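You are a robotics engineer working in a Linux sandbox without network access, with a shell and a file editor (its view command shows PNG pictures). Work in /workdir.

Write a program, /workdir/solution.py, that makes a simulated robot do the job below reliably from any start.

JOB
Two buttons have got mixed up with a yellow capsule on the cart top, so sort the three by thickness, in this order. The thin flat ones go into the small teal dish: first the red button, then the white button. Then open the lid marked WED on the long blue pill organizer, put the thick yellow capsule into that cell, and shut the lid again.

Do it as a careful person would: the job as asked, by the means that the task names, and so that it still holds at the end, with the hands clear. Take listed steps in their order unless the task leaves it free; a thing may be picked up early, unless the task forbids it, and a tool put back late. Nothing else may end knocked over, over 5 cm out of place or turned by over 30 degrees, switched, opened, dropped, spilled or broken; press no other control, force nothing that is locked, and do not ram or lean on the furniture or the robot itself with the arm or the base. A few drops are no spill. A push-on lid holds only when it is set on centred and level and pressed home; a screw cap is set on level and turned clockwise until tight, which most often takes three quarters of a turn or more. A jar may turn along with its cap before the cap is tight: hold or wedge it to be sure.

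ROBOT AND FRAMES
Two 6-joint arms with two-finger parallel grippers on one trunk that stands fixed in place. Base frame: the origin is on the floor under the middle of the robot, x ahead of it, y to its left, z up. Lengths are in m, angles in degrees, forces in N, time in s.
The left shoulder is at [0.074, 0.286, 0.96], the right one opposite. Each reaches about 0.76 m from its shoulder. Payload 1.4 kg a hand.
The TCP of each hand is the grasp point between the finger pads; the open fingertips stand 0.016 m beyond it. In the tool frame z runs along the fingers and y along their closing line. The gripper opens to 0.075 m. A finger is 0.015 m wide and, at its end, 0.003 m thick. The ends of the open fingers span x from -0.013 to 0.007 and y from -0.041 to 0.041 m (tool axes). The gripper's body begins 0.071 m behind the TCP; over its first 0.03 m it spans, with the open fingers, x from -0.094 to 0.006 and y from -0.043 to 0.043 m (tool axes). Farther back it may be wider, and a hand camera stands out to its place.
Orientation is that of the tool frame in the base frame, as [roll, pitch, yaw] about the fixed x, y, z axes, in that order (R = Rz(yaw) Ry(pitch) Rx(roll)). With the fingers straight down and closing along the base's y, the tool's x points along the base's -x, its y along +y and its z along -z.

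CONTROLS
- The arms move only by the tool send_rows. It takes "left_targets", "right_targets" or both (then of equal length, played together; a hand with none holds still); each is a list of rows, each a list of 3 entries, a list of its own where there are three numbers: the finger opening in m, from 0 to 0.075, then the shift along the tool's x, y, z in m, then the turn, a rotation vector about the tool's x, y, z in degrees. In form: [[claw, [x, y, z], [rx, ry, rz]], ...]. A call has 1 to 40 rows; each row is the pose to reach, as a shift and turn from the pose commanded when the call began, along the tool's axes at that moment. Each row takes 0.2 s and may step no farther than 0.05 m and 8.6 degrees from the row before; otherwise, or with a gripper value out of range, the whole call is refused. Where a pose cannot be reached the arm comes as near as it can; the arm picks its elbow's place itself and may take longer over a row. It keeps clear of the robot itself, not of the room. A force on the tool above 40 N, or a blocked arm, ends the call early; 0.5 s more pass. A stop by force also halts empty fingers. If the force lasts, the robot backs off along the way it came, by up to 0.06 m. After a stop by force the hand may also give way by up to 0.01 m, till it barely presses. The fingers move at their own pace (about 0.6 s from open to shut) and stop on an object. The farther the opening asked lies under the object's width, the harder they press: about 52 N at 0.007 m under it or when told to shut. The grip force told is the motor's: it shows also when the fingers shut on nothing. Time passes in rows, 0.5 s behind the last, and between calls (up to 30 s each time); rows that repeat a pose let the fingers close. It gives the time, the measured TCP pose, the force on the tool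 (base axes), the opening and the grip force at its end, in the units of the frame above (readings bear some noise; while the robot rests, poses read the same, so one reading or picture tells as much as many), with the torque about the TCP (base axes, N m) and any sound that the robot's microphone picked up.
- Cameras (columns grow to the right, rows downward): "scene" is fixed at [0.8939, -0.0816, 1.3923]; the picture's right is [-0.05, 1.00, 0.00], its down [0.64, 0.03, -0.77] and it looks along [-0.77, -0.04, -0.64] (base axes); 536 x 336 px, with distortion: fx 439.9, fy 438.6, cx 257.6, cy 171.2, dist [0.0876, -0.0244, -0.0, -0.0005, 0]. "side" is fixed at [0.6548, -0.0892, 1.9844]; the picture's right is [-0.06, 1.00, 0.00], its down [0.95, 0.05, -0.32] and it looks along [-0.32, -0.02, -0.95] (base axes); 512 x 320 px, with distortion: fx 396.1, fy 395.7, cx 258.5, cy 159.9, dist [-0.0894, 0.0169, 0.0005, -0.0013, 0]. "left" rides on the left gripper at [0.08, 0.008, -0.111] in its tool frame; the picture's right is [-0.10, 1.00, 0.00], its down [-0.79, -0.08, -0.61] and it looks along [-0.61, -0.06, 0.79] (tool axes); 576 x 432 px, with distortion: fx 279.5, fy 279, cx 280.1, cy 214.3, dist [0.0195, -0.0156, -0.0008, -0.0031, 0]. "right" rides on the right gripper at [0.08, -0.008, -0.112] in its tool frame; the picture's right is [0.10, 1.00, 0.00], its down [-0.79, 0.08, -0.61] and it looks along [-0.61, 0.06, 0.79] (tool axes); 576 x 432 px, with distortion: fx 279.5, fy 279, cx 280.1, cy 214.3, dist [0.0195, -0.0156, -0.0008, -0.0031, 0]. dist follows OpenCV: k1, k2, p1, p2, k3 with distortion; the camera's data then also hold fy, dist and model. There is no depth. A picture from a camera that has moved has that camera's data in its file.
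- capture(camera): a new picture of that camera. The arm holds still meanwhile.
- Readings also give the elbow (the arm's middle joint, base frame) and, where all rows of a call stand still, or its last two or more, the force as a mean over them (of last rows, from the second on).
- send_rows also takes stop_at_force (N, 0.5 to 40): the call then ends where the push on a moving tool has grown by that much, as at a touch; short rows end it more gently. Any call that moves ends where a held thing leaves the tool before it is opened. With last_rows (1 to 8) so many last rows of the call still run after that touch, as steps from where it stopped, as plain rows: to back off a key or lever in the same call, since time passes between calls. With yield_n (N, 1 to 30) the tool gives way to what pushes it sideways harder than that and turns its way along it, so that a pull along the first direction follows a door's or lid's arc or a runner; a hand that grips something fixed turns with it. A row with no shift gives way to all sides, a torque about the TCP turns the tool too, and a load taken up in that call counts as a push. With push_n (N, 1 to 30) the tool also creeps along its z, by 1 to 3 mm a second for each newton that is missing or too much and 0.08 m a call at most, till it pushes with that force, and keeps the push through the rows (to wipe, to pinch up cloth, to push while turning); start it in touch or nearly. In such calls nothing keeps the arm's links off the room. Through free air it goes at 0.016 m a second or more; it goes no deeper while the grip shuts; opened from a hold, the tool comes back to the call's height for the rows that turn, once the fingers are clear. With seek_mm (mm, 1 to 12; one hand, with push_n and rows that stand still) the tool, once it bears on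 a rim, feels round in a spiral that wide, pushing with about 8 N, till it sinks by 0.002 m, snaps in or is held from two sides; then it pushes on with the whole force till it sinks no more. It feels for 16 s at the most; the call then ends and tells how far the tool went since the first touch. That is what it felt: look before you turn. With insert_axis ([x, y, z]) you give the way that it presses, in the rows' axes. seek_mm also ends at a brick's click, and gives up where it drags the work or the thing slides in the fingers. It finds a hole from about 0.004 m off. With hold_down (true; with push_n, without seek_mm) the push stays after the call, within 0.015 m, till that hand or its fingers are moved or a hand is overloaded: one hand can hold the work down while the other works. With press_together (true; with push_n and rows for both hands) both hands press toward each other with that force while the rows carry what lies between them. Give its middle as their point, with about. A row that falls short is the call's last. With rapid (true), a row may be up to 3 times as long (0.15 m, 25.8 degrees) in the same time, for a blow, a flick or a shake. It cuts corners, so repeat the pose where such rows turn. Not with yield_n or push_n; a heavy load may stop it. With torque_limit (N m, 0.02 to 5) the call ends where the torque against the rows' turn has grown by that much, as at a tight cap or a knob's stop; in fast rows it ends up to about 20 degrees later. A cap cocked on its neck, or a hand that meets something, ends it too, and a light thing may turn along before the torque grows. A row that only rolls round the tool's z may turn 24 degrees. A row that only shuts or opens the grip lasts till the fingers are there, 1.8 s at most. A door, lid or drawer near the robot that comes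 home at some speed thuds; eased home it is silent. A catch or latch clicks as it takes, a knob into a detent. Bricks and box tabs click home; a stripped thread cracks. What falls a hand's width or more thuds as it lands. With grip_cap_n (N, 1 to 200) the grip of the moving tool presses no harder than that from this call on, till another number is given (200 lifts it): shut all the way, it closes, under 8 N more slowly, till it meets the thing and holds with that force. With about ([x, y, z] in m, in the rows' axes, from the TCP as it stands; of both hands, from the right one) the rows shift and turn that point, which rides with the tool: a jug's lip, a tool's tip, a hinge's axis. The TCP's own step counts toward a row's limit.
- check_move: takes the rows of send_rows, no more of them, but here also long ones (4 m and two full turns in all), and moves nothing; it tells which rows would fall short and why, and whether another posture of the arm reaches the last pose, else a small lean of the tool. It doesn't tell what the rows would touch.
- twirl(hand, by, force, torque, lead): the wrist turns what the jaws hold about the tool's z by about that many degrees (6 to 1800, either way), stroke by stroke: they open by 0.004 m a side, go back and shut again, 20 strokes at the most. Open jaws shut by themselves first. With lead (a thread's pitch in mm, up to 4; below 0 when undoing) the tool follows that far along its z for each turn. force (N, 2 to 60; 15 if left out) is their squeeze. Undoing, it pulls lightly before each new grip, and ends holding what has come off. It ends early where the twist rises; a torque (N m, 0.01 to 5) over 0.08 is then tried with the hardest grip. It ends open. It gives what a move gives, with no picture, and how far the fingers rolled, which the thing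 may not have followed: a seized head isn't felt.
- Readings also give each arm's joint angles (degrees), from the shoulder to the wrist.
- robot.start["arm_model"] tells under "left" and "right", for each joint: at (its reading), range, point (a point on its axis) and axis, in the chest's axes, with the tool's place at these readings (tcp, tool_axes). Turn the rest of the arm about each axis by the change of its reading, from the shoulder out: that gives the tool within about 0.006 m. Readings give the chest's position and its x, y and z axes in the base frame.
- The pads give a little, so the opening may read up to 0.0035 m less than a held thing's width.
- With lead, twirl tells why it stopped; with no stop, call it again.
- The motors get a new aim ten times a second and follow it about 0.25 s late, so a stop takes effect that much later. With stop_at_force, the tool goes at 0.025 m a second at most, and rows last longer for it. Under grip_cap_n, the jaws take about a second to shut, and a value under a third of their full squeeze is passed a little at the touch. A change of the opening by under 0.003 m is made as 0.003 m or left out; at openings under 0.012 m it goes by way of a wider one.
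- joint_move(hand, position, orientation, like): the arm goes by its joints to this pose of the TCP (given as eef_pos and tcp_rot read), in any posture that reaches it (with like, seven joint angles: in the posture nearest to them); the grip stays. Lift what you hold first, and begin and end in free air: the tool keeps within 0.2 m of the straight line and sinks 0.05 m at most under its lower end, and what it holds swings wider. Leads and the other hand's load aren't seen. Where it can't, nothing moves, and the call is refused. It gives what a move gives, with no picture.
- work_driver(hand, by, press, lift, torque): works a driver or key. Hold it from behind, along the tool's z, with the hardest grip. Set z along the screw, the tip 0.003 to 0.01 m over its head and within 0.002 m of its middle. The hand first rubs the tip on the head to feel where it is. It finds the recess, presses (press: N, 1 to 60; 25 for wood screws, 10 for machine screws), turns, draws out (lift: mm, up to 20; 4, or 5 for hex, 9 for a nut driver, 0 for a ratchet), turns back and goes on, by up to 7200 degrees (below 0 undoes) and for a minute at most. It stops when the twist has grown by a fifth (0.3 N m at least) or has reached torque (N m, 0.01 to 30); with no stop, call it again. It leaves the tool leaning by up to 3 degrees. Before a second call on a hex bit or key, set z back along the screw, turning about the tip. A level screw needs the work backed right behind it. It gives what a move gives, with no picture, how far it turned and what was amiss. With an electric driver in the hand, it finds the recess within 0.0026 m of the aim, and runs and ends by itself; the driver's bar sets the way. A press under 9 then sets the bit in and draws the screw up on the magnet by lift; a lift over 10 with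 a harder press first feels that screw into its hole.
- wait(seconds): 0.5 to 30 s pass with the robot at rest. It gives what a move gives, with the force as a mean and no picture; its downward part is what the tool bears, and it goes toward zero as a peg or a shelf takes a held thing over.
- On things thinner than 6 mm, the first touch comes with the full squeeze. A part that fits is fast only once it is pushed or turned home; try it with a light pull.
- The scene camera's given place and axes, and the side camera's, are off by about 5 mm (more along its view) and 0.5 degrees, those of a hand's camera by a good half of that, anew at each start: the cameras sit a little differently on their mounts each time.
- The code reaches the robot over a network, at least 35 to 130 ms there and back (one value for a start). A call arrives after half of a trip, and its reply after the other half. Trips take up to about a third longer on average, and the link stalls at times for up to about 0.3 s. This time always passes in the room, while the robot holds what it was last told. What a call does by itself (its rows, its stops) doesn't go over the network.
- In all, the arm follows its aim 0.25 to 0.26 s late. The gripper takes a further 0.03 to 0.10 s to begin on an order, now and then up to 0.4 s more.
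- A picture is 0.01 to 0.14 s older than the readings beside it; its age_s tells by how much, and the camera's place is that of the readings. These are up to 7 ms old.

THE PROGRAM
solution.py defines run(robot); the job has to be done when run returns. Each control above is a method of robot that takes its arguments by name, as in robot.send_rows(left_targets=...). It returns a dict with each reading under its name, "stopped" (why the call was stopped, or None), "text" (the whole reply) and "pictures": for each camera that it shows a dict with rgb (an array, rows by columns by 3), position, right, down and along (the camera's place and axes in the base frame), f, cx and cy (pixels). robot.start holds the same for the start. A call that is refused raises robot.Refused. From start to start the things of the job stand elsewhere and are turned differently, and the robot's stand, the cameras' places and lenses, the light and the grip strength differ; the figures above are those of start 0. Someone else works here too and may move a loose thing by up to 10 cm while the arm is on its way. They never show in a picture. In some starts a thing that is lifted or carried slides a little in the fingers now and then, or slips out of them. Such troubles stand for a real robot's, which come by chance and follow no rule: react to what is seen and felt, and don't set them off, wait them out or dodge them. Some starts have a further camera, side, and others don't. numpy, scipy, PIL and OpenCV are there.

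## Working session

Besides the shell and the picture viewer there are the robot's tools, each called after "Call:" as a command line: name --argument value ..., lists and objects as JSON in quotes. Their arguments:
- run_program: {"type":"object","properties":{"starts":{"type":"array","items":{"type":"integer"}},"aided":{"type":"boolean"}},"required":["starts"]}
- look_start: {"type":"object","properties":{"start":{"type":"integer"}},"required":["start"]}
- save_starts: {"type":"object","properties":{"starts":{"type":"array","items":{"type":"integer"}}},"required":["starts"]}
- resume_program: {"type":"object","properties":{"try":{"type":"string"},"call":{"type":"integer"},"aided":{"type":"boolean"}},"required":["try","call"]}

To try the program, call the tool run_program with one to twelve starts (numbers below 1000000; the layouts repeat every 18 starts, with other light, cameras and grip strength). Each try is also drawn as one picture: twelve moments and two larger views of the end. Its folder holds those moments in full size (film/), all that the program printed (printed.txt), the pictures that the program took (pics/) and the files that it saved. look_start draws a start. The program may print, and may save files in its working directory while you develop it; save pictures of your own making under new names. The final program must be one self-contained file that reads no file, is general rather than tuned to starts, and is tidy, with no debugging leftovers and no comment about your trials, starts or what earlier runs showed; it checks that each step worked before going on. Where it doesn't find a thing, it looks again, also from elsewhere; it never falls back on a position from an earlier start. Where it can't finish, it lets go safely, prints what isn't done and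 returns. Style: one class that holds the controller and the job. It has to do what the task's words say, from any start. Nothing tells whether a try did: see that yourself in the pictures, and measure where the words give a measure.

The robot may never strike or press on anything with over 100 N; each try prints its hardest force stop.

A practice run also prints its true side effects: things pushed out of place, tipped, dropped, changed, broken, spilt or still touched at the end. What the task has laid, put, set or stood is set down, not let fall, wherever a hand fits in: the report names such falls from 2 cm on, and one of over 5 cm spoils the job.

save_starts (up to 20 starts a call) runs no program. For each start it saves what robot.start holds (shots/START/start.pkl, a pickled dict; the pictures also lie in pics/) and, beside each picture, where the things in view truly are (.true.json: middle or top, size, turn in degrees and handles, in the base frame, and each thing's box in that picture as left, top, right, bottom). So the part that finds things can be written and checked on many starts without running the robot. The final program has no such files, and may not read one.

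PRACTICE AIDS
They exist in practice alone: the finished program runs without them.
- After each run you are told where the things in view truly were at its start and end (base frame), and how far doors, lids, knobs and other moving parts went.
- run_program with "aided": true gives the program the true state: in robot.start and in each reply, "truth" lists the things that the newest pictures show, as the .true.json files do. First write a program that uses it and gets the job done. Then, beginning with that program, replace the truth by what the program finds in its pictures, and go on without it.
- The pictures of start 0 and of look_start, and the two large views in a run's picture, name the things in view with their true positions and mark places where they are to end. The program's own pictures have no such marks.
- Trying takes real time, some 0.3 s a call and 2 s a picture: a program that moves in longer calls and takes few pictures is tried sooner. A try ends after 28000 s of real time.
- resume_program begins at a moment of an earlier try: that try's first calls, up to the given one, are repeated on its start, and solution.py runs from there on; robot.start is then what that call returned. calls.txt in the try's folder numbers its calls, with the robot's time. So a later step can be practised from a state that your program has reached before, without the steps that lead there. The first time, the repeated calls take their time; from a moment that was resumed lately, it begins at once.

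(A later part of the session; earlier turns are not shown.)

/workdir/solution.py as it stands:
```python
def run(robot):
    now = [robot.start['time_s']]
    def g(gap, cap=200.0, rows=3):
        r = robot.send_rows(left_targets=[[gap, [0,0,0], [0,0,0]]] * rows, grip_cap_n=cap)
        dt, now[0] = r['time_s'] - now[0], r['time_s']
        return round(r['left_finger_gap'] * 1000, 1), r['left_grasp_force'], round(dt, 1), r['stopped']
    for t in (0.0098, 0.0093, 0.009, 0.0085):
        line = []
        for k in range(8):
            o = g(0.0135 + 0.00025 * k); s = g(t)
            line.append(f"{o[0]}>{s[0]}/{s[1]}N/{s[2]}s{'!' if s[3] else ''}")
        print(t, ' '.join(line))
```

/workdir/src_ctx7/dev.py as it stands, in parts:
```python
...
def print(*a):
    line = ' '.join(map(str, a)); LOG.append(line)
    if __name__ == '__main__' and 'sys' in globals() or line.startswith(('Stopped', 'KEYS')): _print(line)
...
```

```bash
cd /workdir && ls -la runs/037_start19; cat runs/037_start19/solution.py | tail -30; head -c 5000 runs/037_start19/printed.txt; ls runs/037_start19/*; grep -n "grip" runs/018_start2/printed.txt | tail -12 | cut -c1-150
```

```text
total 1268
drwxr-xr-x  4 agent agent    4096 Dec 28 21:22 .
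drwxr-xr-x 69 agent agent    4096 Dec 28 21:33 ..
-rw-r--r--  1 agent agent    4674 Jan  1  1970 calls.txt
drwxr-xr-x  2 agent agent    4096 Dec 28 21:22 film
-rw-r--r--  1 agent agent 1263203 Jan  1  1970 film.png
-rw-r--r--  1 agent agent    2273 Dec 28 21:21 log.txt
drwxr-xr-x  2 agent agent    4096 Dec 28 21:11 pics
-rw-r--r--  1 agent agent       0 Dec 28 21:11 printed.txt
-rw-r--r--  1 agent agent    1115 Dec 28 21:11 solution.py
def run(robot):
    out = []
    def g(gap, cap, rows=1, move=0.0):
        rows = [[gap, [0, 0, move], [0, 0, 0]]] * rows
        r = robot.send_rows(left_targets=rows, right_targets=rows, grip_cap_n=cap)
        return r
    def gaps(r): return round(r['left_finger_gap'] * 1000, 1), round(r['right_finger_gap'] * 1000, 1)
    sign = 1
    for o, t, cap, moving in [(0.0145, 0.0085, 7.0, 1), (0.0145, 0.0085, 7.0, 0), (0.0145, 0.0085, 200.0, 1), (0.0145, 0.0085, 200.0, 0),
                              (0.012, 0.0088, 200.0, 1), (0.012, 0.0088, 200.0, 0), (0.024, 0.0085, 200.0, 1), (0.024, 0.0085, 200.0, 0)]:
        out.append(f'## {o} {t} {cap} moving={moving}')
        for k in range(5):
            g(0.03, 200.0); r0 = g(o, 200.0, 2); sign = -sign
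            seq = [r0, g(t, cap, 1, 0.002 * sign * moving)]
            seq += [robot.wait(seconds=0.5), robot.wait(seconds=0.5), g(t, cap, 3)]
            L, R = zip(*map(gaps, seq))
            out.append(f"{' '.join(map(str, L))} | {' '.join(map(str, R))} | {seq[1]['time_s'] - r0['time_s']:.1f}")
    open('log.txt', 'w').write('\n'.join(out) + '\n')
runs/037_start19/calls.txt
runs/037_start19/film.png
runs/037_start19/log.txt
runs/037_start19/printed.txt
runs/037_start19/solution.py

runs/037_start19/film:
00_0s.png
01_17s.png
02_39s.png
03_56s.png
04_73s.png
05_90s.png
06_115s.png
07_136s.png
08_161s.png
09_189s.png
10_235s.png
11_262s.png

runs/037_start19/pics:
000_left.json
000_left.png
000_right.json
000_right.png
000_scene.json
000_scene.png
000_side.json
000_side.png
211:#152 left grip (0.0, 4.0) -> 0.0088 24.8 tip [-25.4 -21.8  25.1] org [([0.482, 0.057, 0.812], -94.0, 0)] lid [6.3] 
212:#153 left grip (0.0, 10.0) -> 0.0088 24.6 tip [-25.3 -21.7  25.1] org [([0.482, 0.057, 0.812], -94.0, 0)] lid [6.3] 
213:#154 left grip (0.0, 16.0) -> 0.0088 24.7 tip [-25.2 -21.7  25.1] org [([0.482, 0.057, 0.812], -94.0, 0)] lid [6.2] 
214:#155 left grip (0.0, 22.0) -> 0.0088 24.7 tip [-25.2 -21.6  25.1] org [([0.482, 0.057, 0.812], -94.0, 0)] lid [6.2] 
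215:#156 left grip (0.0, 28.0) -> 0.0088 24.7 tip [-25.1 -21.6  25.1] org [([0.483, 0.057, 0.812], -94.0, 0)] lid [6.2] 
216:#157 left grip (0.0, 36.0) -> 0.0084 40.3 tip [-25.  -21.7  25.2] org [([0.483, 0.058, 0.812], -94.0, 0)] lid [6.0] 
217:#158 left grip (0.0, 45.0) -> 0.0084 43.8 tip [-25.  -21.7  25.2] org [([0.483, 0.058, 0.812], -94.0, 0)] lid [5.9] 
218:#159 left grip (0.026, 200.0) -> 0.0264 0.0 tip [-25.3 -21.7  24.6] org [([0.483, 0.058, 0.812], -94.0, 0)] lid [5.9] 
240:#172 left grip (0.034,) -> 0.0343 0.1 tip [-98.9 -68.4 110.8] org [([0.484, 0.059, 0.812], -93.0, 0)] lid [106.3] 
251:#183 left grip (0.0, 10.0) -> 0.0055 14.2 tip [-78.1 -67.6   1.2] org [([0.484, 0.059, 0.812], -93.0, 0)] lid [106.3] 
266:#195 left grip (0.014,) -> 0.0145 0.1 tip [-1.4 -0.3 17.3] org [([0.484, 0.059, 0.812], -93.0, 0)] lid [106.3] 
279:#201 left grip (0.0, 200.0) -> 0.0 39.3 tip [-18.4  -1.9 123.4] org [([0.484, 0.059, 0.812], -93.0, 0)] lid [106.3] 
```

```bash
cd /workdir && cat runs/037_start19/log.txt; for d in runs/024* runs/027* runs/029* runs/033* runs/035*; do echo -n "$d: "; cat $d/log.txt $d/printed.txt 2>/dev/null | grep -E "grip \((np.float64\()?0.00(85|79|73)" | sed -E 's/.*-> ([0-9.]+) ([0-9.]+).*/\1 \2;/' | tr '\n' ' '; echo; done
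```

```text
## 0.0145 0.0085 7.0 moving=1
14.5 8.5 8.5 8.5 8.5 | 14.3 10.0 7.5 7.5 7.5 | 1.3
14.5 7.9 7.9 7.9 7.9 | 14.5 7.9 7.9 7.9 7.9 | 1.4
14.9 7.8 7.8 7.8 7.8 | 14.9 7.6 7.6 7.6 7.6 | 1.3
14.9 9.2 9.2 9.2 9.2 | 14.7 7.3 7.3 7.3 7.3 | 1.3
14.3 10.2 10.2 10.0 10.0 | 14.3 9.5 9.5 9.5 9.5 | 1.4
## 0.0145 0.0085 7.0 moving=0
13.9 10.0 10.0 10.0 10.0 | 14.4 7.5 7.5 7.5 7.5 | 1.5
13.9 10.0 10.0 10.0 10.0 | 14.5 8.1 8.1 8.1 8.1 | 1.5
13.9 10.0 10.0 10.0 10.0 | 14.1 10.0 10.0 10.0 10.0 | 1.3
13.9 10.0 10.0 10.0 10.0 | 14.1 8.5 8.5 8.5 8.5 | 1.5
15.0 7.8 7.8 7.8 7.8 | 14.5 7.9 7.9 7.9 7.9 | 1.5
## 0.0145 0.0085 200.0 moving=1
14.9 7.6 7.6 7.6 7.6 | 14.9 7.8 7.8 7.8 7.8 | 1.3
14.7 9.5 9.5 9.5 9.5 | 14.9 7.6 7.6 7.6 7.6 | 1.3
14.4 8.9 8.9 8.9 8.9 | 14.5 9.2 9.2 9.2 9.2 | 1.3
14.9 7.5 7.5 7.5 7.5 | 14.1 8.3 8.3 8.3 8.3 | 0.7
14.5 9.0 9.0 9.0 9.0 | 14.3 8.5 8.5 8.5 8.5 | 0.7
## 0.0145 0.0085 200.0 moving=0
13.9 8.1 8.1 8.1 8.1 | 14.5 9.0 9.0 9.0 9.0 | 0.9
14.1 8.3 8.3 8.3 8.3 | 15.0 7.9 7.9 7.9 7.9 | 1.0
14.3 8.3 8.3 8.3 8.3 | 14.9 7.8 7.8 7.8 7.8 | 1.1
14.3 8.7 8.7 8.7 8.7 | 14.9 7.6 7.6 7.6 7.6 | 0.9
14.7 9.5 9.5 9.5 9.5 | 14.7 9.5 9.5 9.5 9.5 | 1.3
## 0.012 0.0088 200.0 moving=1
12.4 8.9 8.9 8.9 8.9 | 12.4 8.9 8.9 8.9 8.9 | 1.2
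11.8 8.7 8.7 8.7 8.7 | 11.8 9.5 9.5 9.5 9.5 | 1.3
11.7 9.3 9.3 9.3 9.3 | 11.5 9.2 9.2 9.2 9.2 | 1.3
12.3 8.7 8.7 8.7 8.7 | 12.2 8.1 8.1 8.1 8.1 | 1.3
11.7 9.5 9.5 9.5 9.5 | 12.2 8.3 8.3 8.3 8.3 | 1.2
## 0.012 0.0088 200.0 moving=0
12.4 8.9 8.9 8.9 8.9 | 12.3 8.5 8.5 8.5 8.5 | 1.2
11.8 9.7 9.7 9.7 9.7 | 11.5 9.2 9.2 9.2 9.2 | 1.3
11.7 9.5 9.5 9.5 9.5 | 12.2 8.4 8.4 8.4 8.4 | 1.3
12.4 8.9 8.9 8.9 8.9 | 12.4 8.9 8.9 8.9 8.9 | 1.3
11.8 9.7 9.7 9.7 9.7 | 11.8 9.7 9.7 9.7 9.7 | 1.3
## 0.024 0.0085 200.0 moving=1
23.7 9.3 9.3 9.3 9.3 | 23.7 9.3 9.3 9.3 9.3 | 0.8
24.3 8.7 8.7 8.7 8.7 | 24.3 8.7 8.7 8.7 8.7 | 1.3
23.7 9.3 9.3 9.3 9.3 | 23.7 9.5 9.5 9.5 9.5 | 0.7
24.3 8.7 8.7 8.7 8.7 | 24.4 8.9 8.9 8.9 8.9 | 1.4
23.7 9.5 9.5 9.5 9.5 | 23.8 7.6 7.6 7.6 7.6 | 1.3
## 0.024 0.0085 200.0 moving=0
24.4 8.7 8.7 8.7 8.7 | 23.6 9.2 9.2 9.2 9.2 | 1.0
23.7 7.5 7.5 7.5 7.5 | 24.1 8.4 8.4 8.4 8.4 | 1.0
24.4 9.0 9.0 9.0 9.0 | 24.4 8.7 8.7 8.7 8.7 | 1.0
24.0 7.9 7.9 7.9 7.9 | 23.7 7.5 7.5 7.5 7.5 | 1.0
24.0 7.9 7.9 7.9 7.9 | 24.4 9.0 9.0 9.0 9.0 | 1.0
runs/024_start0: 0.0082 7.5; 
runs/024_start1: 0.0083 6.9; 
runs/024_start2: 
runs/024_start3: 0.0088 4.5; 0.0086 5.7; 
runs/027_start2: 0.0088 3.9; 0.0081 6.2; 
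runs/027_start4: 0.0091 2.5; 
runs/027_start5: 0.0084 5.7; 
runs/027_start6: 0.0092 4.2; 
runs/029_start10: 0.0089 4.5; 
runs/029_start11: 0.009 4.0; 
runs/029_start12: 0.0154 5.3; 0.0084 7.6; 
runs/029_start13: 0.0091 3.3; 
runs/029_start7: 0.0088 4.3; 
runs/029_start8: 
runs/033_start10: 0.0085 3.8; 
runs/033_start14: 0.0086 4.0; 0.0101 0.0; 0.0082 5.5; 
runs/033_start15: 0.0081 7.9; 0.0082 4.5; 
runs/033_start16: 0.0086 3.1; 
runs/033_start17: 0.0092 2.9; 
runs/033_start7: 0.0086 2.5; 
runs/033_start8: 0.0087 5.5; 
runs/035_start14: 0.009 3.4; 0.009 3.1; 
runs/035_start19: 0.0092 0.0; 0.0069 2.9; 
runs/035_start27: 0.0091 0.1; 0.0072 5.3; 
runs/035_start28: 0.0092 0.1; 0.0076 2.8; 
runs/035_start30: 0.0088 1.3; 0.0075 14.0; 
runs/035_start33: 0.0083 4.1; 0.0083 4.6; 
```

```bash
cd /workdir && for d in runs/019_start0 runs/019_start7; do echo $d; tail -n 22 $d/printed.txt | cut -c1-170; done; sed -n '/^def job/,$p' runs/019_start0/solution.py
```

```text
runs/019_start0
   #61 | stopped in row 2 (left hand): the held thing left the tool; the commanded pose is now the measured one ['stopped in row 2 (left hand): the held thing left the to
TRY 0.006 200 [(4.7, 37.4), (6.3, 2.9), (6.3, 3.2)] [([0.379, 0.042, 0.805], 35)]
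#64 left grip (0.022, 200) -> 0.0222 0.2 tip [-87.7  67.3   4. ] org [([0.47, -0.027, 0.812], -90.0, 0)] lid [-0.0] 
TRY 0.005 200 [(5.7, 7.4), (5.7, 7.2), (5.7, 7.0)] [([0.379, 0.042, 0.805], 35)]
#68 left grip (0.022, 200) -> 0.0217 0.0 tip [-87.7  67.3   4. ] org [([0.47, -0.027, 0.812], -90.0, 0)] lid [-0.0] 
TRY 0.004 200 [(5.5, 11.4), (5.5, 11.3), (5.5, 11.2)] [([0.379, 0.042, 0.805], 35)]
#72 left grip (0.022, 200) -> 0.0217 0.0 tip [-87.7  67.3   4. ] org [([0.47, -0.027, 0.812], -90.0, 0)] lid [-0.0] 
TRY 0.003 200 [(4.7, 9.9), (4.7, 9.3), (4.7, 9.9)] [([0.379, 0.042, 0.805], 35)]
#76 left grip (0.022, 200) -> 0.0219 0.0 tip [-87.7  67.3   4. ] org [([0.47, -0.027, 0.812], -90.0, 0)] lid [-0.0] 
TRY 0.0085 200 [(7.8, 0.1), (7.8, 0.0), (7.8, 0.0)] [([0.379, 0.042, 0.805], 35)]
Traceback (most recent call last):
  File "solution.py", line 1322, in run
    c.dump(); print('KEYS', [k for k in c.robot.keys if not k.startswith(('left','right','chest'))], 'calls', c.robot.n, 'cpu', round(time.process_time()))
    ~~~~~~^^
  File "solution.py", line 1312, in dump
    pickle.dump((self.robot.start, self.shots, self.moves), open('shots.pkl', 'wb'))
    ~~~~~~~~~~~^^^^^^^^^^^^^^^^^^^^^^^^^^^^^^^^^^^^^^^^^^^^^^^^^^^^^^^^^^^^^^^^^^^^^
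AttributeError: Can't get local object 'job.<locals>.grip'
runs/019_start7
#91 left grip (0.022, 200) -> 0.0222 0.0 tip [-110.5  108.1   -0.4] org [([0.498, 0.07, 0.812], -90.0, 0)] lid [-0.0] 
TRY 0.005 200 [(5.7, 6.3), (5.7, 5.8), (5.7, 5.9)] [([0.386, 0.179, 0.805], 35)]
#95 left grip (0.022, 200) -> 0.0218 0.3 tip [-110.5  108.1   -0.4] org [([0.498, 0.07, 0.812], -90.0, 0)] lid [-0.0] 
   #96 | stopped in row 3 (left hand): the held thing left the tool; the commanded pose is now the measured one ['stopped in row 3 (left hand): the held thing left the to
TRY 0.004 200 [(2.6, 46.8), (2.6, 47.5), (2.6, 47.6)] [([0.386, 0.179, 0.805], 33)]
#99 left grip (0.022, 200) -> 0.0216 0.1 tip [-110.4  108.    -0.4] org [([0.498, 0.07, 0.812], -90.0, 0)] lid [-0.0] 
   #100 | stopped in row 2 (left hand): the held thing left the tool; the commanded pose is now the measured one ['stopped in row 2 (left hand): the held thing left the t
TRY 0.003 200 [(4.2, 2.4), (2.6, 49.6), (2.6, 50.2)] [([0.386, 0.179, 0.805], 32)]
#103 left grip (0.022, 200) -> 0.0218 0.1 tip [-110.3  108.    -0.3] org [([0.498, 0.07, 0.812], -90.0, 0)] lid [-0.0] 
TRY 0.0085 200 [(9.5, 0.1), (9.5, 0.0), (9.5, 0.1)] [([0.386, 0.179, 0.805], 35)]
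Traceback (most recent call last):
  File "solution.py", line 1322, in run
    c.dump(); print('KEYS', [k for k in c.robot.keys if not k.startswith(('left','right','chest'))], 'calls', c.robot.n, 'cpu', round(time.process_time()))
    ~~~~~~^^
  File "solution.py", line 1312, in dump
    pickle.dump((self.robot.start, self.shots, self.moves), open('shots.pkl', 'wb'))
    ~~~~~~~~~~~^^^^^^^^^^^^^^^^^^^^^^^^^^^^^^^^^^^^^^^^^^^^^^^^^^^^^^^^^^^^^^^^^^^^^
AttributeError: Can't get local object 'job.<locals>.grip'
def job(c):
    c.survey(); c.use('left')
    plain = c.grip
    def grip(hand, gap, force=20.0):
        if gap == 0.0 and force == 10.0:
            for g, cap in ((0.0095,200),(0.009,200),(0.0085,200),(0.0085,8),(0.008,200),(0.008,8),(0.0, 4),(0.0075,200),(0.007,200),(0.006,200),(0.005,200),(0.004,200),(0.003,200),(0.0085,200)):
                plain(hand, 0.022, 200); out=[]
                c.arms[hand].gap = g
                for k in range(3):
                    c.send(hand, [c.arms[hand].aim] * 3, grip_cap_n=cap); out.append((round(c.reading[hand+'_finger_gap']*1000,1), c.reading[hand+'_grasp_force']))
                print('TRY', g, cap, out, [(t['centre'], t['tilt']) for t in c.true('capsule')])
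            raise Done
        return plain(hand, gap, force)
    c.grip = grip
    try:
        for _ in range(4): c.pick_up(CAPSULE, lambda g: True)
    except Done: pass
```

```bash
cd /workdir && grep -h TRY runs/019_start0/printed.txt runs/019_start7/printed.txt | cut -c1-150; grep -n "squeeze\|grip (\(np.float64(\)\?0.0\(0[678]\|1[345]\)" runs/035_start19/log.txt | cut -c1-120; grep -n "^12[0-9]\|^11[89]" runs/035_start19/calls.txt | cut -c1-200
```

```text
TRY 0.0095 200 [(9.7, 2.7), (9.7, 2.0), (9.7, 2.5)] [([0.381, 0.041, 0.805], 28)]
TRY 0.009 200 [(9.1, 2.2), (9.1, 2.0), (9.1, 2.4)] [([0.38, 0.043, 0.805], 35)]
TRY 0.0085 200 [(8.9, 3.7), (8.9, 3.1), (8.9, 3.3)] [([0.38, 0.042, 0.805], 34)]
TRY 0.0085 8 [(8.7, 4.7), (8.7, 5.2), (8.7, 4.8)] [([0.38, 0.042, 0.805], 34)]
TRY 0.008 200 [(8.6, 6.0), (8.6, 6.3), (8.6, 6.2)] [([0.38, 0.042, 0.805], 35)]
TRY 0.008 8 [(8.4, 7.1), (8.4, 7.3), (8.4, 7.0)] [([0.38, 0.042, 0.805], 33)]
TRY 0.0 4 [(6.5, 9.5), (6.7, 5.8), (6.7, 5.9)] [([0.379, 0.042, 0.805], 35)]
TRY 0.0075 200 [(7.4, 1.2), (7.4, 0.9), (7.4, 1.5)] [([0.379, 0.042, 0.805], 35)]
TRY 0.007 200 [(7.4, 1.7), (7.4, 1.7), (7.4, 2.3)] [([0.379, 0.042, 0.805], 35)]
TRY 0.006 200 [(4.7, 37.4), (6.3, 2.9), (6.3, 3.2)] [([0.379, 0.042, 0.805], 35)]
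TRY 0.005 200 [(5.7, 7.4), (5.7, 7.2), (5.7, 7.0)] [([0.379, 0.042, 0.805], 35)]
TRY 0.004 200 [(5.5, 11.4), (5.5, 11.3), (5.5, 11.2)] [([0.379, 0.042, 0.805], 35)]
TRY 0.003 200 [(4.7, 9.9), (4.7, 9.3), (4.7, 9.9)] [([0.379, 0.042, 0.805], 35)]
TRY 0.0085 200 [(7.8, 0.1), (7.8, 0.0), (7.8, 0.0)] [([0.379, 0.042, 0.805], 35)]
TRY 0.0095 200 [(10.1, 0.2), (10.1, 0.4), (10.1, 0.1)] [([0.387, 0.182, 0.805], 33)]
TRY 0.009 200 [(8.8, 3.0), (8.8, 3.4), (8.8, 3.3)] [([0.386, 0.181, 0.805], 43)]
TRY 0.0085 200 [(8.6, 4.5), (8.6, 4.0), (8.6, 4.7)] [([0.386, 0.179, 0.805], 36)]
TRY 0.0085 8 [(8.1, 1.9), (8.1, 1.8), (8.1, 2.2)] [([0.386, 0.179, 0.805], 35)]
TRY 0.008 200 [(8.4, 0.0), (8.4, 0.0), (8.4, 0.1)] [([0.386, 0.179, 0.805], 35)]
TRY 0.008 8 [(8.6, 0.1), (8.6, 0.1), (8.6, 0.1)] [([0.386, 0.179, 0.805], 35)]
TRY 0.0 4 [(5.7, 6.2), (5.7, 6.2), (5.7, 5.7)] [([0.386, 0.179, 0.805], 34)]
TRY 0.0075 200 [(7.5, 0.0), (7.5, 0.1), (7.5, 0.0)] [([0.386, 0.179, 0.805], 35)]
TRY 0.007 200 [(6.8, 0.4), (6.8, 0.3), (6.8, 0.4)] [([0.386, 0.179, 0.805], 34)]
TRY 0.006 200 [(6.2, 2.4), (6.2, 2.5), (6.2, 2.9)] [([0.386, 0.179, 0.805], 35)]
TRY 0.005 200 [(5.7, 6.3), (5.7, 5.8), (5.7, 5.9)] [([0.386, 0.179, 0.805], 35)]
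TRY 0.004 200 [(2.6, 46.8), (2.6, 47.5), (2.6, 47.6)] [([0.386, 0.179, 0.805], 33)]
TRY 0.003 200 [(4.2, 2.4), (2.6, 49.6), (2.6, 50.2)] [([0.386, 0.179, 0.805], 32)]
TRY 0.0085 200 [(9.5, 0.1), (9.5, 0.0), (9.5, 0.1)] [([0.386, 0.179, 0.805], 35)]
136:#89 left grip (0.013, 55.0) -> 0.0143 7.9 tip [-28.7 -23.2  21.4] org [([0.473, 0.106, 0.812], -91.0, 0)] lid [0.1] 
138:#91 left grip (0.006, 55.0) -> 0.0092 23.1 tip [-27.9 -23.1  23.4] org [([0.475, 0.106, 0.812], -92.0, 0)] lid [6.4]
177:#121 left grip (np.float64(0.0145),) -> 0.0144 0.1 tip [-90.1  -0.6   4.4] org [([0.475, 0.106, 0.812], -92.0, 0)] l
178:#122 left grip (np.float64(0.0085), 7.0) -> 0.0092 0.0 tip [-90.2  -0.7   4.4] org [([0.475, 0.106, 0.812], -92.0, 0
179:#123 left grip (np.float64(0.013900000000000001),) -> 0.0141 0.2 tip [-90.7   0.7   4.4] org [([0.475, 0.106, 0.812]
180:#124 left grip (np.float64(0.0079), 7.0) -> 0.0069 2.9 tip [-90.8   0.2   4.4] org [([0.475, 0.106, 0.812], -92.0, 0
196:#135 left grip (0.014,) -> 0.0139 0.1 tip [-4.3  0.6 11.5] org [([0.475, 0.106, 0.812], -92.0, 0)] lid [110.0] 
118:118 288.9 s send_rows
119:119 290.7 s send_rows
120:120 291.5 s joint_move
121:121 292.8 s send_rows
122:122 295.5 s send_rows
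123:123 296.9 s send_rows
124:124 299.0 s send_rows
125:125 301.2 s send_rows
126:126 305.4 s send_rows
127:127 305.5 s capture
128:128 308.6 s send_rows
129:129 308.6 s capture
```

```bash
cd /workdir && cat > exp/g1.py <<'EOF'
def run(robot):
    now = [robot.start['time_s']]
    def g(gap, cap=200.0, rows=3):
        r = robot.send_rows(left_targets=[[gap, [0,0,0], [0,0,0]]] * rows, grip_cap_n=cap)
        dt, now[0] = r['time_s'] - now[0], r['time_s']
        return round(r['left_finger_gap'] * 1000, 1), r['left_grasp_force'], round(dt, 1), r['stopped']
    for t in (0.0094, 0.0091, 0.0088):
        line = []
        for k in range(10):
            o = g(t + 0.0031 + 0.0001 * k); s = g(t, rows=1); e = g(t)
            line.append(f"{o[0]}>{s[0]}/{s[1]}{'!' if s[3] else ''}" + (f">{e[0]}/{e[1]}" if abs(e[0] - s[0]) > 0.15 or abs(e[1] - s[1]) > 1.5 else ''))
        print(t, ' '.join(line))
EOF
cp exp/g1.py solution.py
```

```text
(no output)
```

Call:
resume_program --try "035_start19" --call 121

```text
start 19: the program ran to its end; ended at 397 s after 90 calls; force stops 0; side effects: none; picture: runs/039_start19/film.png
truly, at the start (base frame, m): coat button middle [0.393, 0.035, 0.802], turned 26.0 degrees; pill dish middle [0.548, -0.111, 0.81], turned 45.0 degrees; coat button middle [0.356, -0.113, 0.802], turned -94.0 degrees; morning pill organizer wednesday lid middle [0.465, 0.106, 0.826], turned to -0.0 degrees (shut 0.0, open 110.0); fish oil capsule middle [0.385, 0.109, 0.805], turned -159.0 degrees; morning pill organizer wednesday cell top [0.47, 0.106, 0.804], turned -90.0 degrees; microwave power dial middle [0.383, 0.37, 1.04], turned to 180.0 degrees (shut 0.0, open 180.0); morning pill organizer tuesday lid middle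 [0.465, 0.142, 0.826], turned to -0.0 degrees (shut 0.0, open 110.0); morning pill organizer monday lid middle [0.465, 0.177, 0.826], turned to -0.0 degrees (shut 0.0, open 110.0); microwave timer middle [0.383, 0.37, 0.93], turned to 0.0 degrees (shut 0.0, open 200.0); morning pill organizer sunday lid middle [0.465, 0.213, 0.826], turned to -0.0 degrees (shut 0.0, open 110.0); morning pill organizer thursday lid middle [0.465, 0.07, 0.826], turned to -0.0 degrees (shut 0.0, open 110.0); morning pill organizer middle [0.47, 0.106, 0.812], turned -90.0 degrees; morning pill organizer friday lid middle [0.465, 0.034, 0.826], turned to -0.0 degrees (shut 0.0, open 110.0); morning pill organizer saturday lid middle [0.465, -0.001, 0.826], turned to -0.0 degrees (shut 0.0, open 110.0); cart leaf bracket middle [0.339, 0.384, 0.733], turned to 0.0 degrees (shut 0.0, open 90.0)
truly, at the end (base frame, m): coat button middle [0.573, -0.111, 0.807], turned 26.0 degrees; pill dish middle [0.549, -0.111, 0.81], turned 45.0 degrees; coat button middle [0.537, -0.11, 0.807], turned -99.0 degrees; morning pill organizer wednesday lid middle [0.512, 0.105, 0.855], turned to 110.0 degrees (shut 0.0, open 110.0); fish oil capsule middle [0.386, 0.108, 0.805], turned -158.0 degrees; morning pill organizer wednesday cell top [0.475, 0.106, 0.804], turned -92.0 degrees; morning pill organizer middle [0.475, 0.106, 0.812], turned -92.0 degrees; morning pill organizer thursday lid middle [0.469, 0.07, 0.826], turned to -0.0 degrees (shut 0.0, open 110.0); morning pill organizer tuesday lid middle [0.471, 0.142, 0.826], turned to -0.0 degrees (shut 0.0, open 110.0); morning pill organizer friday lid middle [0.468, 0.035, 0.826], turned to -0.0 degrees (shut 0.0, open 110.0); morning pill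 organizer monday lid middle [0.472, 0.178, 0.826], turned to -0.0 degrees (shut 0.0, open 110.0); morning pill organizer saturday lid middle [0.467, -0.001, 0.826], turned to -0.0 degrees (shut 0.0, open 110.0); morning pill organizer sunday lid middle [0.473, 0.213, 0.826], turned to -0.0 degrees (shut 0.0, open 110.0); microwave timer middle [0.383, 0.37, 0.93], turned to 0.0 degrees (shut 0.0, open 200.0); cart leaf bracket middle [0.339, 0.384, 0.733], turned to 0.0 degrees (shut 0.0, open 90.0); microwave power dial middle [0.383, 0.37, 1.04], turned to 180.0 degrees (shut 0.0, open 180.0)
truly, parts that move: morning pill organizer wednesday lid turns from 0 (shut) to 110 (open) degrees: -0 at the start, -0 to 110 on the way, 110 at the end; microwave power dial turns from 0 (shut) to 180 (open) degrees: 180 at the start, 180 to 180 on the way, 180 at the end; morning pill organizer tuesday lid turns from 0 (shut) to 110 (open) degrees: -0 at the start, -0 to -0 on the way, -0 at the end; morning pill organizer monday lid turns from 0 (shut) to 110 (open) degrees: -0 at the start, -0 to -0 on the way, -0 at the end; microwave timer turns from 0 (shut) to 200 (open) degrees: 0 at the start, 0 to 0 on the way, 0 at the end; morning pill organizer sunday lid turns from 0 (shut) to 110 (open) degrees: -0 at the start, -0 to -0 on the way, -0 at the end; morning pill organizer thursday lid turns from 0 (shut) to 110 (open) degrees: -0 at the start, -0 to -0 on the way, -0 at the end; morning pill organizer friday lid turns from 0 (shut) to 110 (open) degrees: -0 at the start, -0 to -0 on the way, -0 at the end
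0.0094 11.4>9.2/2.2 12.2>10.2/0.0 13.2>10.2/0.1 13.2>10.2/0.0 13.0>10.0/0.1 13.0>10.0/0.1 13.0>10.0/0.0 13.0>10.0/0.1 13.0>10.0/0.0 13.0>10.0/0.1
0.0091 13.0>10.0/0.0 13.0>10.0/0.1 13.0>10.0/0.0 13.0>10.0/0.0 13.0>10.0/0.1 12.9>9.7/0.0 12.7>9.6/0.1 12.6>9.2/0.0 13.0>8.4/0.3 13.3>8.7/0.0
0.0088 11.7>8.5/0.3 11.5>9.0/0.1 12.0>8.3/0.7 12.2>8.5/0.2 12.4>9.2/0.0 12.2>8.3/1.0 12.3>8.7/0.2 12.7>9.3/0.0 12.3>8.5/0.1 12.6>9.3/0.2
```

```bash
cd /workdir && cat > exp/g2.py <<'EOF'
def run(robot):
    now = [robot.start['time_s']]
    def g(gap, cap=200.0, rows=3):
        r = robot.send_rows(left_targets=[[gap, [0,0,0], [0,0,0]]] * rows, grip_cap_n=cap)
        dt, now[0] = r['time_s'] - now[0], r['time_s']
        return f"{r['left_finger_gap'] * 1000:.1f}/{r['left_grasp_force']}/{dt:.1f}s{'!' if r['stopped'] else ''}", r['left_finger_gap'], r['left_grasp_force']
    for cap in (2.0, 2.0, 1.0, 3.0):
        o = g(0.0122); s = g(0.0, cap, rows=1); e = g(0.0, cap); f = g(0.0, cap)
        print(cap, o[0], s[0], e[0], f[0])
        if f[1] + f[2] / 12000 < 0.0073: break
    print(g(0.02)[0])
EOF
cp exp/g2.py solution.py
```

```text
(no output)
```

Call:
resume_program --try "035_start19" --call 121

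```text
start 19: the program ran to its end; ended at 299 s after 5 calls; force stops 0; side effects: capsule1 broken; picture: runs/040_start19/film.png
truly, at the start (base frame, m): coat button middle [0.393, 0.035, 0.802], turned 26.0 degrees; pill dish middle [0.548, -0.111, 0.81], turned 45.0 degrees; coat button middle [0.356, -0.113, 0.802], turned -94.0 degrees; morning pill organizer wednesday lid middle [0.465, 0.106, 0.826], turned to -0.0 degrees (shut 0.0, open 110.0); fish oil capsule middle [0.385, 0.109, 0.805], turned -159.0 degrees; morning pill organizer wednesday cell top [0.47, 0.106, 0.804], turned -90.0 degrees; microwave power dial middle [0.383, 0.37, 1.04], turned to 180.0 degrees (shut 0.0, open 180.0); morning pill organizer tuesday lid middle [0.465, 0.142, 0.826], turned to -0.0 degrees (shut 0.0, open 110.0); morning pill organizer monday lid middle [0.465, 0.177, 0.826], turned to -0.0 degrees (shut 0.0, open 110.0); microwave timer middle [0.383, 0.37, 0.93], turned to 0.0 degrees (shut 0.0, open 200.0); morning pill organizer sunday lid middle [0.465, 0.213, 0.826], turned to -0.0 degrees (shut 0.0, open 110.0); morning pill organizer thursday lid middle [0.465, 0.07, 0.826], turned to -0.0 degrees (shut 0.0, open 110.0); morning pill organizer middle [0.47, 0.106, 0.812], turned -90.0 degrees; morning pill organizer friday lid middle [0.465, 0.034, 0.826], turned to -0.0 degrees (shut 0.0, open 110.0); morning pill organizer saturday lid middle [0.465, -0.001, 0.826], turned to -0.0 degrees (shut 0.0, open 110.0); cart leaf bracket middle [0.339, 0.384, 0.733], turned to 0.0 degrees (shut 0.0, open 90.0)
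truly, at the end (base frame, m): coat button middle [0.573, -0.111, 0.807], turned 26.0 degrees; pill dish middle [0.549, -0.111, 0.81], turned 45.0 degrees; coat button middle [0.537, -0.11, 0.807], turned -99.0 degrees; morning pill organizer wednesday lid middle [0.512, 0.105, 0.855], turned to 110.0 degrees (shut 0.0, open 110.0); fish oil capsule middle [0.386, 0.108, 0.805], turned -159.0 degrees; morning pill organizer wednesday cell top [0.475, 0.106, 0.804], turned -92.0 degrees; morning pill organizer middle [0.475, 0.106, 0.812], turned -92.0 degrees; morning pill organizer thursday lid middle [0.469, 0.07, 0.826], turned to -0.0 degrees (shut 0.0, open 110.0); morning pill organizer tuesday lid middle [0.471, 0.142, 0.826], turned to -0.0 degrees (shut 0.0, open 110.0); morning pill organizer friday lid middle [0.468, 0.035, 0.826], turned to -0.0 degrees (shut 0.0, open 110.0); morning pill organizer monday lid middle [0.472, 0.178, 0.826], turned to -0.0 degrees (shut 0.0, open 110.0); morning pill organizer saturday lid middle [0.467, -0.001, 0.826], turned to -0.0 degrees (shut 0.0, open 110.0); morning pill organizer sunday lid middle [0.473, 0.213, 0.826], turned to -0.0 degrees (shut 0.0, open 110.0); microwave timer middle [0.383, 0.37, 0.93], turned to 0.0 degrees (shut 0.0, open 200.0); cart leaf bracket middle [0.339, 0.384, 0.733], turned to 0.0 degrees (shut 0.0, open 90.0); microwave power dial middle [0.383, 0.37, 1.04], turned to 180.0 degrees (shut 0.0, open 180.0)
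truly, parts that move: morning pill organizer wednesday lid turns from 0 (shut) to 110 (open) degrees: -0 at the start, -0 to 110 on the way, 110 at the end; microwave power dial turns from 0 (shut) to 180 (open) degrees: 180 at the start, 180 to 180 on the way, 180 at the end; morning pill organizer tuesday lid turns from 0 (shut) to 110 (open) degrees: -0 at the start, -0 to -0 on the way, -0 at the end; morning pill organizer monday lid turns from 0 (shut) to 110 (open) degrees: -0 at the start, -0 to -0 on the way, -0 at the end; microwave timer turns from 0 (shut) to 200 (open) degrees: 0 at the start, 0 to 0 on the way, 0 at the end; morning pill organizer sunday lid turns from 0 (shut) to 110 (open) degrees: -0 at the start, -0 to -0 on the way, -0 at the end; morning pill organizer thursday lid turns from 0 (shut) to 110 (open) degrees: -0 at the start, -0 to -0 on the way, -0 at the end; morning pill organizer friday lid turns from 0 (shut) to 110 (open) degrees: -0 at the start, -0 to -0 on the way, -0 at the end
2.0 11.4/0.1/1.2s 5.0/34.1/0.9s 4.8/6.2/1.2s 4.8/6.0/1.1s
19.8/0.0/1.4s
```

```bash
cd /workdir && cat > exp/g3.py <<'EOF'
def run(robot):
    def g(gap, cap=200.0, rows=3):
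        r = robot.send_rows(left_targets=[[gap, [0,0,0], [0,0,0]]] * rows, grip_cap_n=cap)
        return round(r['left_finger_gap'] * 1000, 1), r['left_grasp_force'], r['stopped']
    for t in (0.0098, 0.0096, 0.0094, 0.0092):
        line = []
        for k in range(16):
            o = g(0.015 + 0.011 * (0.618 * k % 1)); s = g(t)
            line.append(f"{o[0]}>{s[0]}" + (f"/{s[1]}" if s[1] > 0.35 else '') + ('!' if s[2] else ''))
        print(t, ' '.join(line))
EOF
cp exp/g3.py solution.py
```

```text
(no output)
```

Call:
resume_program --try "035_start19" --call 121

```text
start 19: the program ran to its end; ended at 476 s after 128 calls; force stops 0; side effects: none; picture: runs/041_start19/film.png
truly, at the start (base frame, m): coat button middle [0.393, 0.035, 0.802], turned 26.0 degrees; pill dish middle [0.548, -0.111, 0.81], turned 45.0 degrees; coat button middle [0.356, -0.113, 0.802], turned -94.0 degrees; morning pill organizer wednesday lid middle [0.465, 0.106, 0.826], turned to -0.0 degrees (shut 0.0, open 110.0); fish oil capsule middle [0.385, 0.109, 0.805], turned -159.0 degrees; morning pill organizer wednesday cell top [0.47, 0.106, 0.804], turned -90.0 degrees; microwave power dial middle [0.383, 0.37, 1.04], turned to 180.0 degrees (shut 0.0, open 180.0); morning pill organizer tuesday lid middle [0.465, 0.142, 0.826], turned to -0.0 degrees (shut 0.0, open 110.0); morning pill organizer monday lid middle [0.465, 0.177, 0.826], turned to -0.0 degrees (shut 0.0, open 110.0); microwave timer middle [0.383, 0.37, 0.93], turned to 0.0 degrees (shut 0.0, open 200.0); morning pill organizer sunday lid middle [0.465, 0.213, 0.826], turned to -0.0 degrees (shut 0.0, open 110.0); morning pill organizer thursday lid middle [0.465, 0.07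, 0.826], turned to -0.0 degrees (shut 0.0, open 110.0); morning pill organizer middle [0.47, 0.106, 0.812], turned -90.0 degrees; morning pill organizer friday lid middle [0.465, 0.034, 0.826], turned to -0.0 degrees (shut 0.0, open 110.0); morning pill organizer saturday lid middle [0.465, -0.001, 0.826], turned to -0.0 degrees (shut 0.0, open 110.0); cart leaf bracket middle [0.339, 0.384, 0.733], turned to 0.0 degrees (shut 0.0, open 90.0)
truly, at the end (base frame, m): coat button middle [0.573, -0.111, 0.807], turned 26.0 degrees; pill dish middle [0.549, -0.111, 0.81], turned 45.0 degrees; coat button middle [0.537, -0.11, 0.807], turned -99.0 degrees; morning pill organizer wednesday lid middle [0.512, 0.105, 0.855], turned to 110.0 degrees (shut 0.0, open 110.0); fish oil capsule middle [0.385, 0.112, 0.805], turned -157.0 degrees; morning pill organizer wednesday cell top [0.475, 0.106, 0.804], turned -92.0 degrees; morning pill organizer middle [0.475, 0.106, 0.812], turned -92.0 degrees; morning pill organizer tuesday lid middle [0.471, 0.142, 0.826], turned to -0.0 degrees (shut 0.0, open 110.0); morning pill organizer thursday lid middle [0.469, 0.07, 0.826], turned to -0.0 degrees (shut 0.0, open 110.0); morning pill organizer monday lid middle [0.472, 0.178, 0.826], turned to -0.0 degrees (shut 0.0, open 110.0); morning pill organizer friday lid middle [0.468, 0.035, 0.826], turned to -0.0 degrees (shut 0.0, open 110.0); morning pill organizer sunday lid middle [0.473, 0.213, 0.826], turned to -0.0 degrees (shut 0.0, open 110.0); morning pill organizer saturday lid middle [0.467, -0.001, 0.826], turned to -0.0 degrees (shut 0.0, open 110.0); microwave timer middle [0.383, 0.37, 0.93], turned to 0.0 degrees (shut 0.0, open 200.0); cart leaf bracket middle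 [0.339, 0.384, 0.733], turned to 0.0 degrees (shut 0.0, open 90.0); microwave power dial middle [0.383, 0.37, 1.04], turned to 180.0 degrees (shut 0.0, open 180.0)
truly, parts that move: morning pill organizer wednesday lid turns from 0 (shut) to 110 (open) degrees: -0 at the start, -0 to 110 on the way, 110 at the end; microwave power dial turns from 0 (shut) to 180 (open) degrees: 180 at the start, 180 to 180 on the way, 180 at the end; morning pill organizer tuesday lid turns from 0 (shut) to 110 (open) degrees: -0 at the start, -0 to -0 on the way, -0 at the end; morning pill organizer monday lid turns from 0 (shut) to 110 (open) degrees: -0 at the start, -0 to -0 on the way, -0 at the end; microwave timer turns from 0 (shut) to 200 (open) degrees: 0 at the start, 0 to 0 on the way, 0 at the end; morning pill organizer sunday lid turns from 0 (shut) to 110 (open) degrees: -0 at the start, -0 to -0 on the way, -0 at the end; morning pill organizer thursday lid turns from 0 (shut) to 110 (open) degrees: -0 at the start, -0 to -0 on the way, -0 at the end; morning pill organizer friday lid turns from 0 (shut) to 110 (open) degrees: -0 at the start, -0 to -0 on the way, -0 at the end
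0.0098 14.4>9.2/2.3 22.2>10.2 17.3>10.2 24.1>10.2 20.3>10.2 16.2>10.2 23.2>10.2 18.1>10.2 25.2>10.2 21.1>10.2 17.3>10.2 24.1>10.2 19.2>10.2 15.1>10.2 22.2>10.2 18.1>10.2
0.0096 15.1>10.2 22.2>10.2 17.3>10.2 24.1>10.2 20.3>10.2 16.2>10.2 23.1>10.0 18.1>10.0 25.0>10.0 21.1>10.0/0.5 17.1>10.0 24.0>10.0 19.9>10.0 15.0>10.0 22.1>10.0 18.0>10.0
0.0094 15.0>10.0 21.9>9.7 17.7>9.6 24.6>9.5/1.1 20.4>9.2/1.6 16.1>10.0 23.1>10.0 18.1>10.0 25.0>10.0 21.1>10.0 16.9>10.0 24.0>9.9 19.9>9.9 15.9>9.7 21.7>9.5/0.5 18.4>9.2/1.8
0.0092 15.1>8.9/2.6 21.9>9.7 17.7>9.5 24.4>8.7 19.6>9.5 16.3>8.9 22.8>9.5 18.4>9.0 25.0>10.0 21.1>10.0 17.1>10.0 24.0>10.0 19.9>10.0 15.0>10.0 22.1>9.9 17.8>9.7
```

```bash
cd /workdir && for d in runs/033_start{10,15,16,17,7,8} runs/035*; do echo "-- $d"; grep -B5 -E "grip \((np.float64\()?0.0085" $d/log.txt | grep -E "relax|grip \((np.float64\()?0.0085|tip to \[[^]]* -?[0-9]\.[0-9]? ?\]" | sed -E 's/np.float64//; s/org \[.*//; s/t=[0-9.]+ //' | cut -c1-120; done
```

```text
-- runs/033_start10
#130 left tip to [384.6 165.7  -3. ] miss [-0.3  0.2  7.3] 0.3deg F [-4.3, 1.3, 11.2] 
#131 left tip to [384.6 165.7  -4.3] miss [-0.2  0.2  8.6] 0.2deg F [-5.9, 1.3, 11.4] 
#132 relax left F [-0.2, 0.2, -0.1] 
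#134 left grip ((0.0085), 7.0) -> 0.0085 3.8 tip [-62.4  93.6   4.7] 
-- runs/033_start15
#80 left tip to [459.8  78.8  -3. ] miss [ 0.3 -0.1  6.1] 0.3deg F [1.6, -2.0, 6.5] 
#81 left tip to [459.8  78.8  -4.4] miss [0.3 0.  7.4] 0.2deg F [0.4, -0.7, 6.6] 
#82 relax left F [-0.5, 0.4, 0.6] 
#84 left grip ((0.0085), 7.0) -> 0.0081 7.9 tip [-65.2 -22.1   4. ] 
#156 left tip to [458.7  38.1  -3. ] miss [ 1.1 -0.5  6.6] 0.3deg F [1.8, -2.1, 3.8] 
#157 left tip to [458.7  38.1  -4.8] miss [ 1.1 -0.4  8.3] 0.5deg F [3.4, -3.2, 6.0] 
#158 relax left F [0.8, -0.4, 0.5] 
#160 left grip ((0.0085), 7.0) -> 0.0082 4.5 tip [-70.9 -64.4   4.3] 
-- runs/033_start16
#125 left tip to [414.9 129.4  -3. ] miss [0.6 0.  5.3] 0.2deg F [2.1, -1.3, 5.6] 
#126 left tip to [414.9 129.4  -4.3] miss [ 0.5 -0.2  6.6] 0.2deg F [1.4, -1.5, 6.5] 
#127 relax left F [0.0, -0.6, 0.4] 
#129 left grip ((0.0085), 7.0) -> 0.0086 3.1 tip [-116.    42.3    3.1] 
-- runs/033_start17
#125 left tip to [398.7  97.3  -3. ] miss [ 0.9 -0.6  6.7] 0.4deg F [-3.0, 2.0, 5.2] 
#127 left grip ((0.0085), 7.0) -> 0.0092 2.9 tip [-63.1  73.    3.7] 
-- runs/033_start7
#111 left tip to [382.  186.2  -3. ] miss [ 0.1 -0.1  2.3] 0.4deg F [-1.5, -0.6, 3.9] 
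#113 left grip ((0.0085), 7.0) -> 0.0086 2.5 tip [-126.5  103.2   -1. ] 
-- runs/033_start8
#129 left tip to [369.8 229.8  -3. ] miss [ 1.7 -0.4  3.1] 0.6deg F [1.3, -0.1, 5.0] 
#131 left grip ((0.0085), 7.0) -> 0.0087 5.5 tip [-87.1 107.7   0.1] 
-- runs/035_start14
#87 left tip to [377.1 -40.5  -3. ] miss [ 0.5 -0.   4.1] 0.4deg F [1.1, -1.7, 3.8] 
#89 left grip ((0.0085), 7.0) -> 0.009 3.4 tip [-89.  -22.7   1. ] 
#149 left tip to [395.9  27.4  -3. ] miss [-0.5  0.6  4.5] 0.2deg F [-1.0, 0.7, 5.0] 
#151 left grip ((0.0085), 7.0) -> 0.009 3.1 tip [-74.5  45.    1.9] 
-- runs/035_start19
#118 left tip to [388.4 109.3  -3. ] miss [ 0.1 -0.3  6.8] 0.2deg F [-0.1, 0.0, 5.6] 
#119 left tip to [388.4 109.3  -5.7] miss [ 0.1 -0.4  9.4] 0.2deg F [0.1, -0.1, 7.1] 
#120 relax left F [-0.4, -0.2, 0.0] 
#122 left grip ((0.0085), 7.0) -> 0.0092 0.0 tip [-90.2  -0.7   4.4] 
-- runs/035_start27
#129 left tip to [357.9 188.7  -3. ] miss [-0.1  0.2  4.8] 0.1deg F [-0.7, 1.7, 5.4] 
#131 left grip ((0.0085), 7.0) -> 0.0091 0.1 tip [-74.9  57.6   1.6] 
-- runs/035_start28
#132 left tip to [379.4 156.2  -3. ] miss [ 0.7 -0.   6. ] 0.4deg F [-0.9, 0.5, 6.6] 
#136 relax left F [0.4, -0.3, -0.2] 
#136 left grip ((0.0085), 7.0) -> 0.0092 0.1 tip [-60.4  92.9   3.2] 
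-- runs/035_start30
#128 left tip to [400.9 147.9  -3. ] miss [ 0.7 -0.7  5. ] 0.6deg F [0.2, -0.4, 3.6] 
#130 left grip ((0.0085), 7.0) -> 0.0088 1.3 tip [-74.8  73.3   2. ] 
-- runs/035_start33
#77 left tip to [447.9  86.8  -3. ] miss [0.4 0.3 5.8] 0.3deg F [-0.8, -2.0, 6.3] 
#79 left grip ((0.0085), 7.0) -> 0.0083 4.1 tip [-62.9 -22.7   2.9] 
#145 left tip to [447.3  47.2  -3. ] miss [-0.6  0.3  5.5] 0.3deg F [-1.4, 1.3, 2.9] 
#147 left grip ((0.0085), 7.0) -> 0.0083 4.6 tip [-68.1 -63.    2.3] 
```

```bash
cd /workdir && cat > exp/g4.py <<'EOF'
CAP = 7.0
def run(robot):
    def g(gap, cap=200.0, rows=3):
        r = robot.send_rows(left_targets=[[gap, [0,0,0], [0,0,0]]] * rows, grip_cap_n=cap)
        return round(r['left_finger_gap'] * 1000, 1), r['left_grasp_force'], r['stopped']
    n = 0
    for pick in range(12):
        line = []
        for k in range(14):
            n += 1
            t = 0.0089 - 0.0001 * k
            o = g(0.014 + 0.002 * (0.618 * n % 1)); s = g(t, CAP, 6)
            line.append(f"{s[0]}" + (f"/{s[1]}" if s[1] > 0.35 else '') + ('!' if s[2] else ''))
            if s[1] > 1.5: break
        print(' '.join(line))
        if n > 60: break
EOF
cp exp/g4.py solution.py
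```

```text
(no output)
```

Call:
resume_program --try "035_start19" --call 121

```text
start 19: the program ran to its end; ended at 477 s after 106 calls; force stops 0; side effects: capsule1 is still touched; picture: runs/042_start19/film.png
truly, at the start (base frame, m): coat button middle [0.393, 0.035, 0.802], turned 26.0 degrees; pill dish middle [0.548, -0.111, 0.81], turned 45.0 degrees; coat button middle [0.356, -0.113, 0.802], turned -94.0 degrees; morning pill organizer wednesday lid middle [0.465, 0.106, 0.826], turned to -0.0 degrees (shut 0.0, open 110.0); fish oil capsule middle [0.385, 0.109, 0.805], turned -159.0 degrees; morning pill organizer wednesday cell top [0.47, 0.106, 0.804], turned -90.0 degrees; microwave power dial middle [0.383, 0.37, 1.04], turned to 180.0 degrees (shut 0.0, open 180.0); morning pill organizer tuesday lid middle [0.465, 0.142, 0.826], turned to -0.0 degrees (shut 0.0, open 110.0); morning pill organizer monday lid middle [0.465, 0.177, 0.826], turned to -0.0 degrees (shut 0.0, open 110.0); microwave timer middle [0.383, 0.37, 0.93], turned to 0.0 degrees (shut 0.0, open 200.0); morning pill organizer sunday lid middle [0.465, 0.213, 0.826], turned to -0.0 degrees (shut 0.0, open 110.0); morning pill organizer thursday lid middle [0.465, 0.07, 0.826], turned to -0.0 degrees (shut 0.0, open 110.0); morning pill organizer middle [0.47, 0.106, 0.812], turned -90.0 degrees; morning pill organizer friday lid middle [0.465, 0.034, 0.826], turned to -0.0 degrees (shut 0.0, open 110.0); morning pill organizer saturday lid middle [0.465, -0.001, 0.826], turned to -0.0 degrees (shut 0.0, open 110.0); cart leaf bracket middle [0.339, 0.384, 0.733], turned to 0.0 degrees (shut 0.0, open 90.0)
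truly, at the end (base frame, m): coat button middle [0.573, -0.111, 0.807], turned 26.0 degrees; pill dish middle [0.549, -0.111, 0.81], turned 45.0 degrees; coat button middle [0.537, -0.11, 0.807], turned -99.0 degrees; morning pill organizer wednesday lid middle [0.512, 0.105, 0.855], turned to 110.0 degrees (shut 0.0, open 110.0); fish oil capsule middle [0.384, 0.109, 0.804], turned -158.0 degrees; morning pill organizer wednesday cell top [0.475, 0.106, 0.804], turned -92.0 degrees; morning pill organizer middle [0.475, 0.106, 0.812], turned -92.0 degrees; morning pill organizer thursday lid middle [0.469, 0.07, 0.826], turned to -0.0 degrees (shut 0.0, open 110.0); morning pill organizer tuesday lid middle [0.471, 0.142, 0.826], turned to -0.0 degrees (shut 0.0, open 110.0); morning pill organizer friday lid middle [0.468, 0.035, 0.826], turned to -0.0 degrees (shut 0.0, open 110.0); morning pill organizer monday lid middle [0.472, 0.178, 0.826], turned to -0.0 degrees (shut 0.0, open 110.0); morning pill organizer saturday lid middle [0.467, -0.001, 0.826], turned to -0.0 degrees (shut 0.0, open 110.0); morning pill organizer sunday lid middle [0.473, 0.213, 0.826], turned to -0.0 degrees (shut 0.0, open 110.0); microwave timer middle [0.383, 0.37, 0.93], turned to 0.0 degrees (shut 0.0, open 200.0); cart leaf bracket middle [0.339, 0.384, 0.733], turned to 0.0 degrees (shut 0.0, open 90.0); microwave power dial middle [0.383, 0.37, 1.04], turned to 180.0 degrees (shut 0.0, open 180.0)
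truly, parts that move: morning pill organizer wednesday lid turns from 0 (shut) to 110 (open) degrees: -0 at the start, -0 to 110 on the way, 110 at the end; microwave power dial turns from 0 (shut) to 180 (open) degrees: 180 at the start, 180 to 180 on the way, 180 at the end; morning pill organizer tuesday lid turns from 0 (shut) to 110 (open) degrees: -0 at the start, -0 to -0 on the way, -0 at the end; morning pill organizer monday lid turns from 0 (shut) to 110 (open) degrees: -0 at the start, -0 to -0 on the way, -0 at the end; microwave timer turns from 0 (shut) to 200 (open) degrees: 0 at the start, 0 to 0 on the way, 0 at the end; morning pill organizer sunday lid turns from 0 (shut) to 110 (open) degrees: -0 at the start, -0 to -0 on the way, -0 at the end; morning pill organizer thursday lid turns from 0 (shut) to 110 (open) degrees: -0 at the start, -0 to -0 on the way, -0 at the end; morning pill organizer friday lid turns from 0 (shut) to 110 (open) degrees: -0 at the start, -0 to -0 on the way, -0 at the end
13.3 12.0 8.9 9.6 9.3 8.5 7.3/1.8
8.7 9.5 8.9 9.6 7.8/0.6 9.6 7.5/2.3
8.3 8.3 9.2 10.0 7.9/0.6 7.9/0.9 7.9/0.7 8.1 7.5/1.7
8.9 9.7 9.5 8.5 9.2 11.8 7.9/1.0 8.1/0.5 8.3 7.2/3.4
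9.2 9.7 8.1/4.6
10.0 8.4/2.6
8.3/3.9
9.5 8.5/2.4
8.4/2.3
9.7 9.2 9.6 8.7/0.8 9.5 7.9/5.7
9.3 8.9/1.0 8.3/3.2
9.6 7.9/4.3
```

```bash
cd /workdir && sed -i 's/^CAP = 7.0/CAP = 200.0/' exp/g4.py && cp exp/g4.py solution.py
```

```text
(no output)
```

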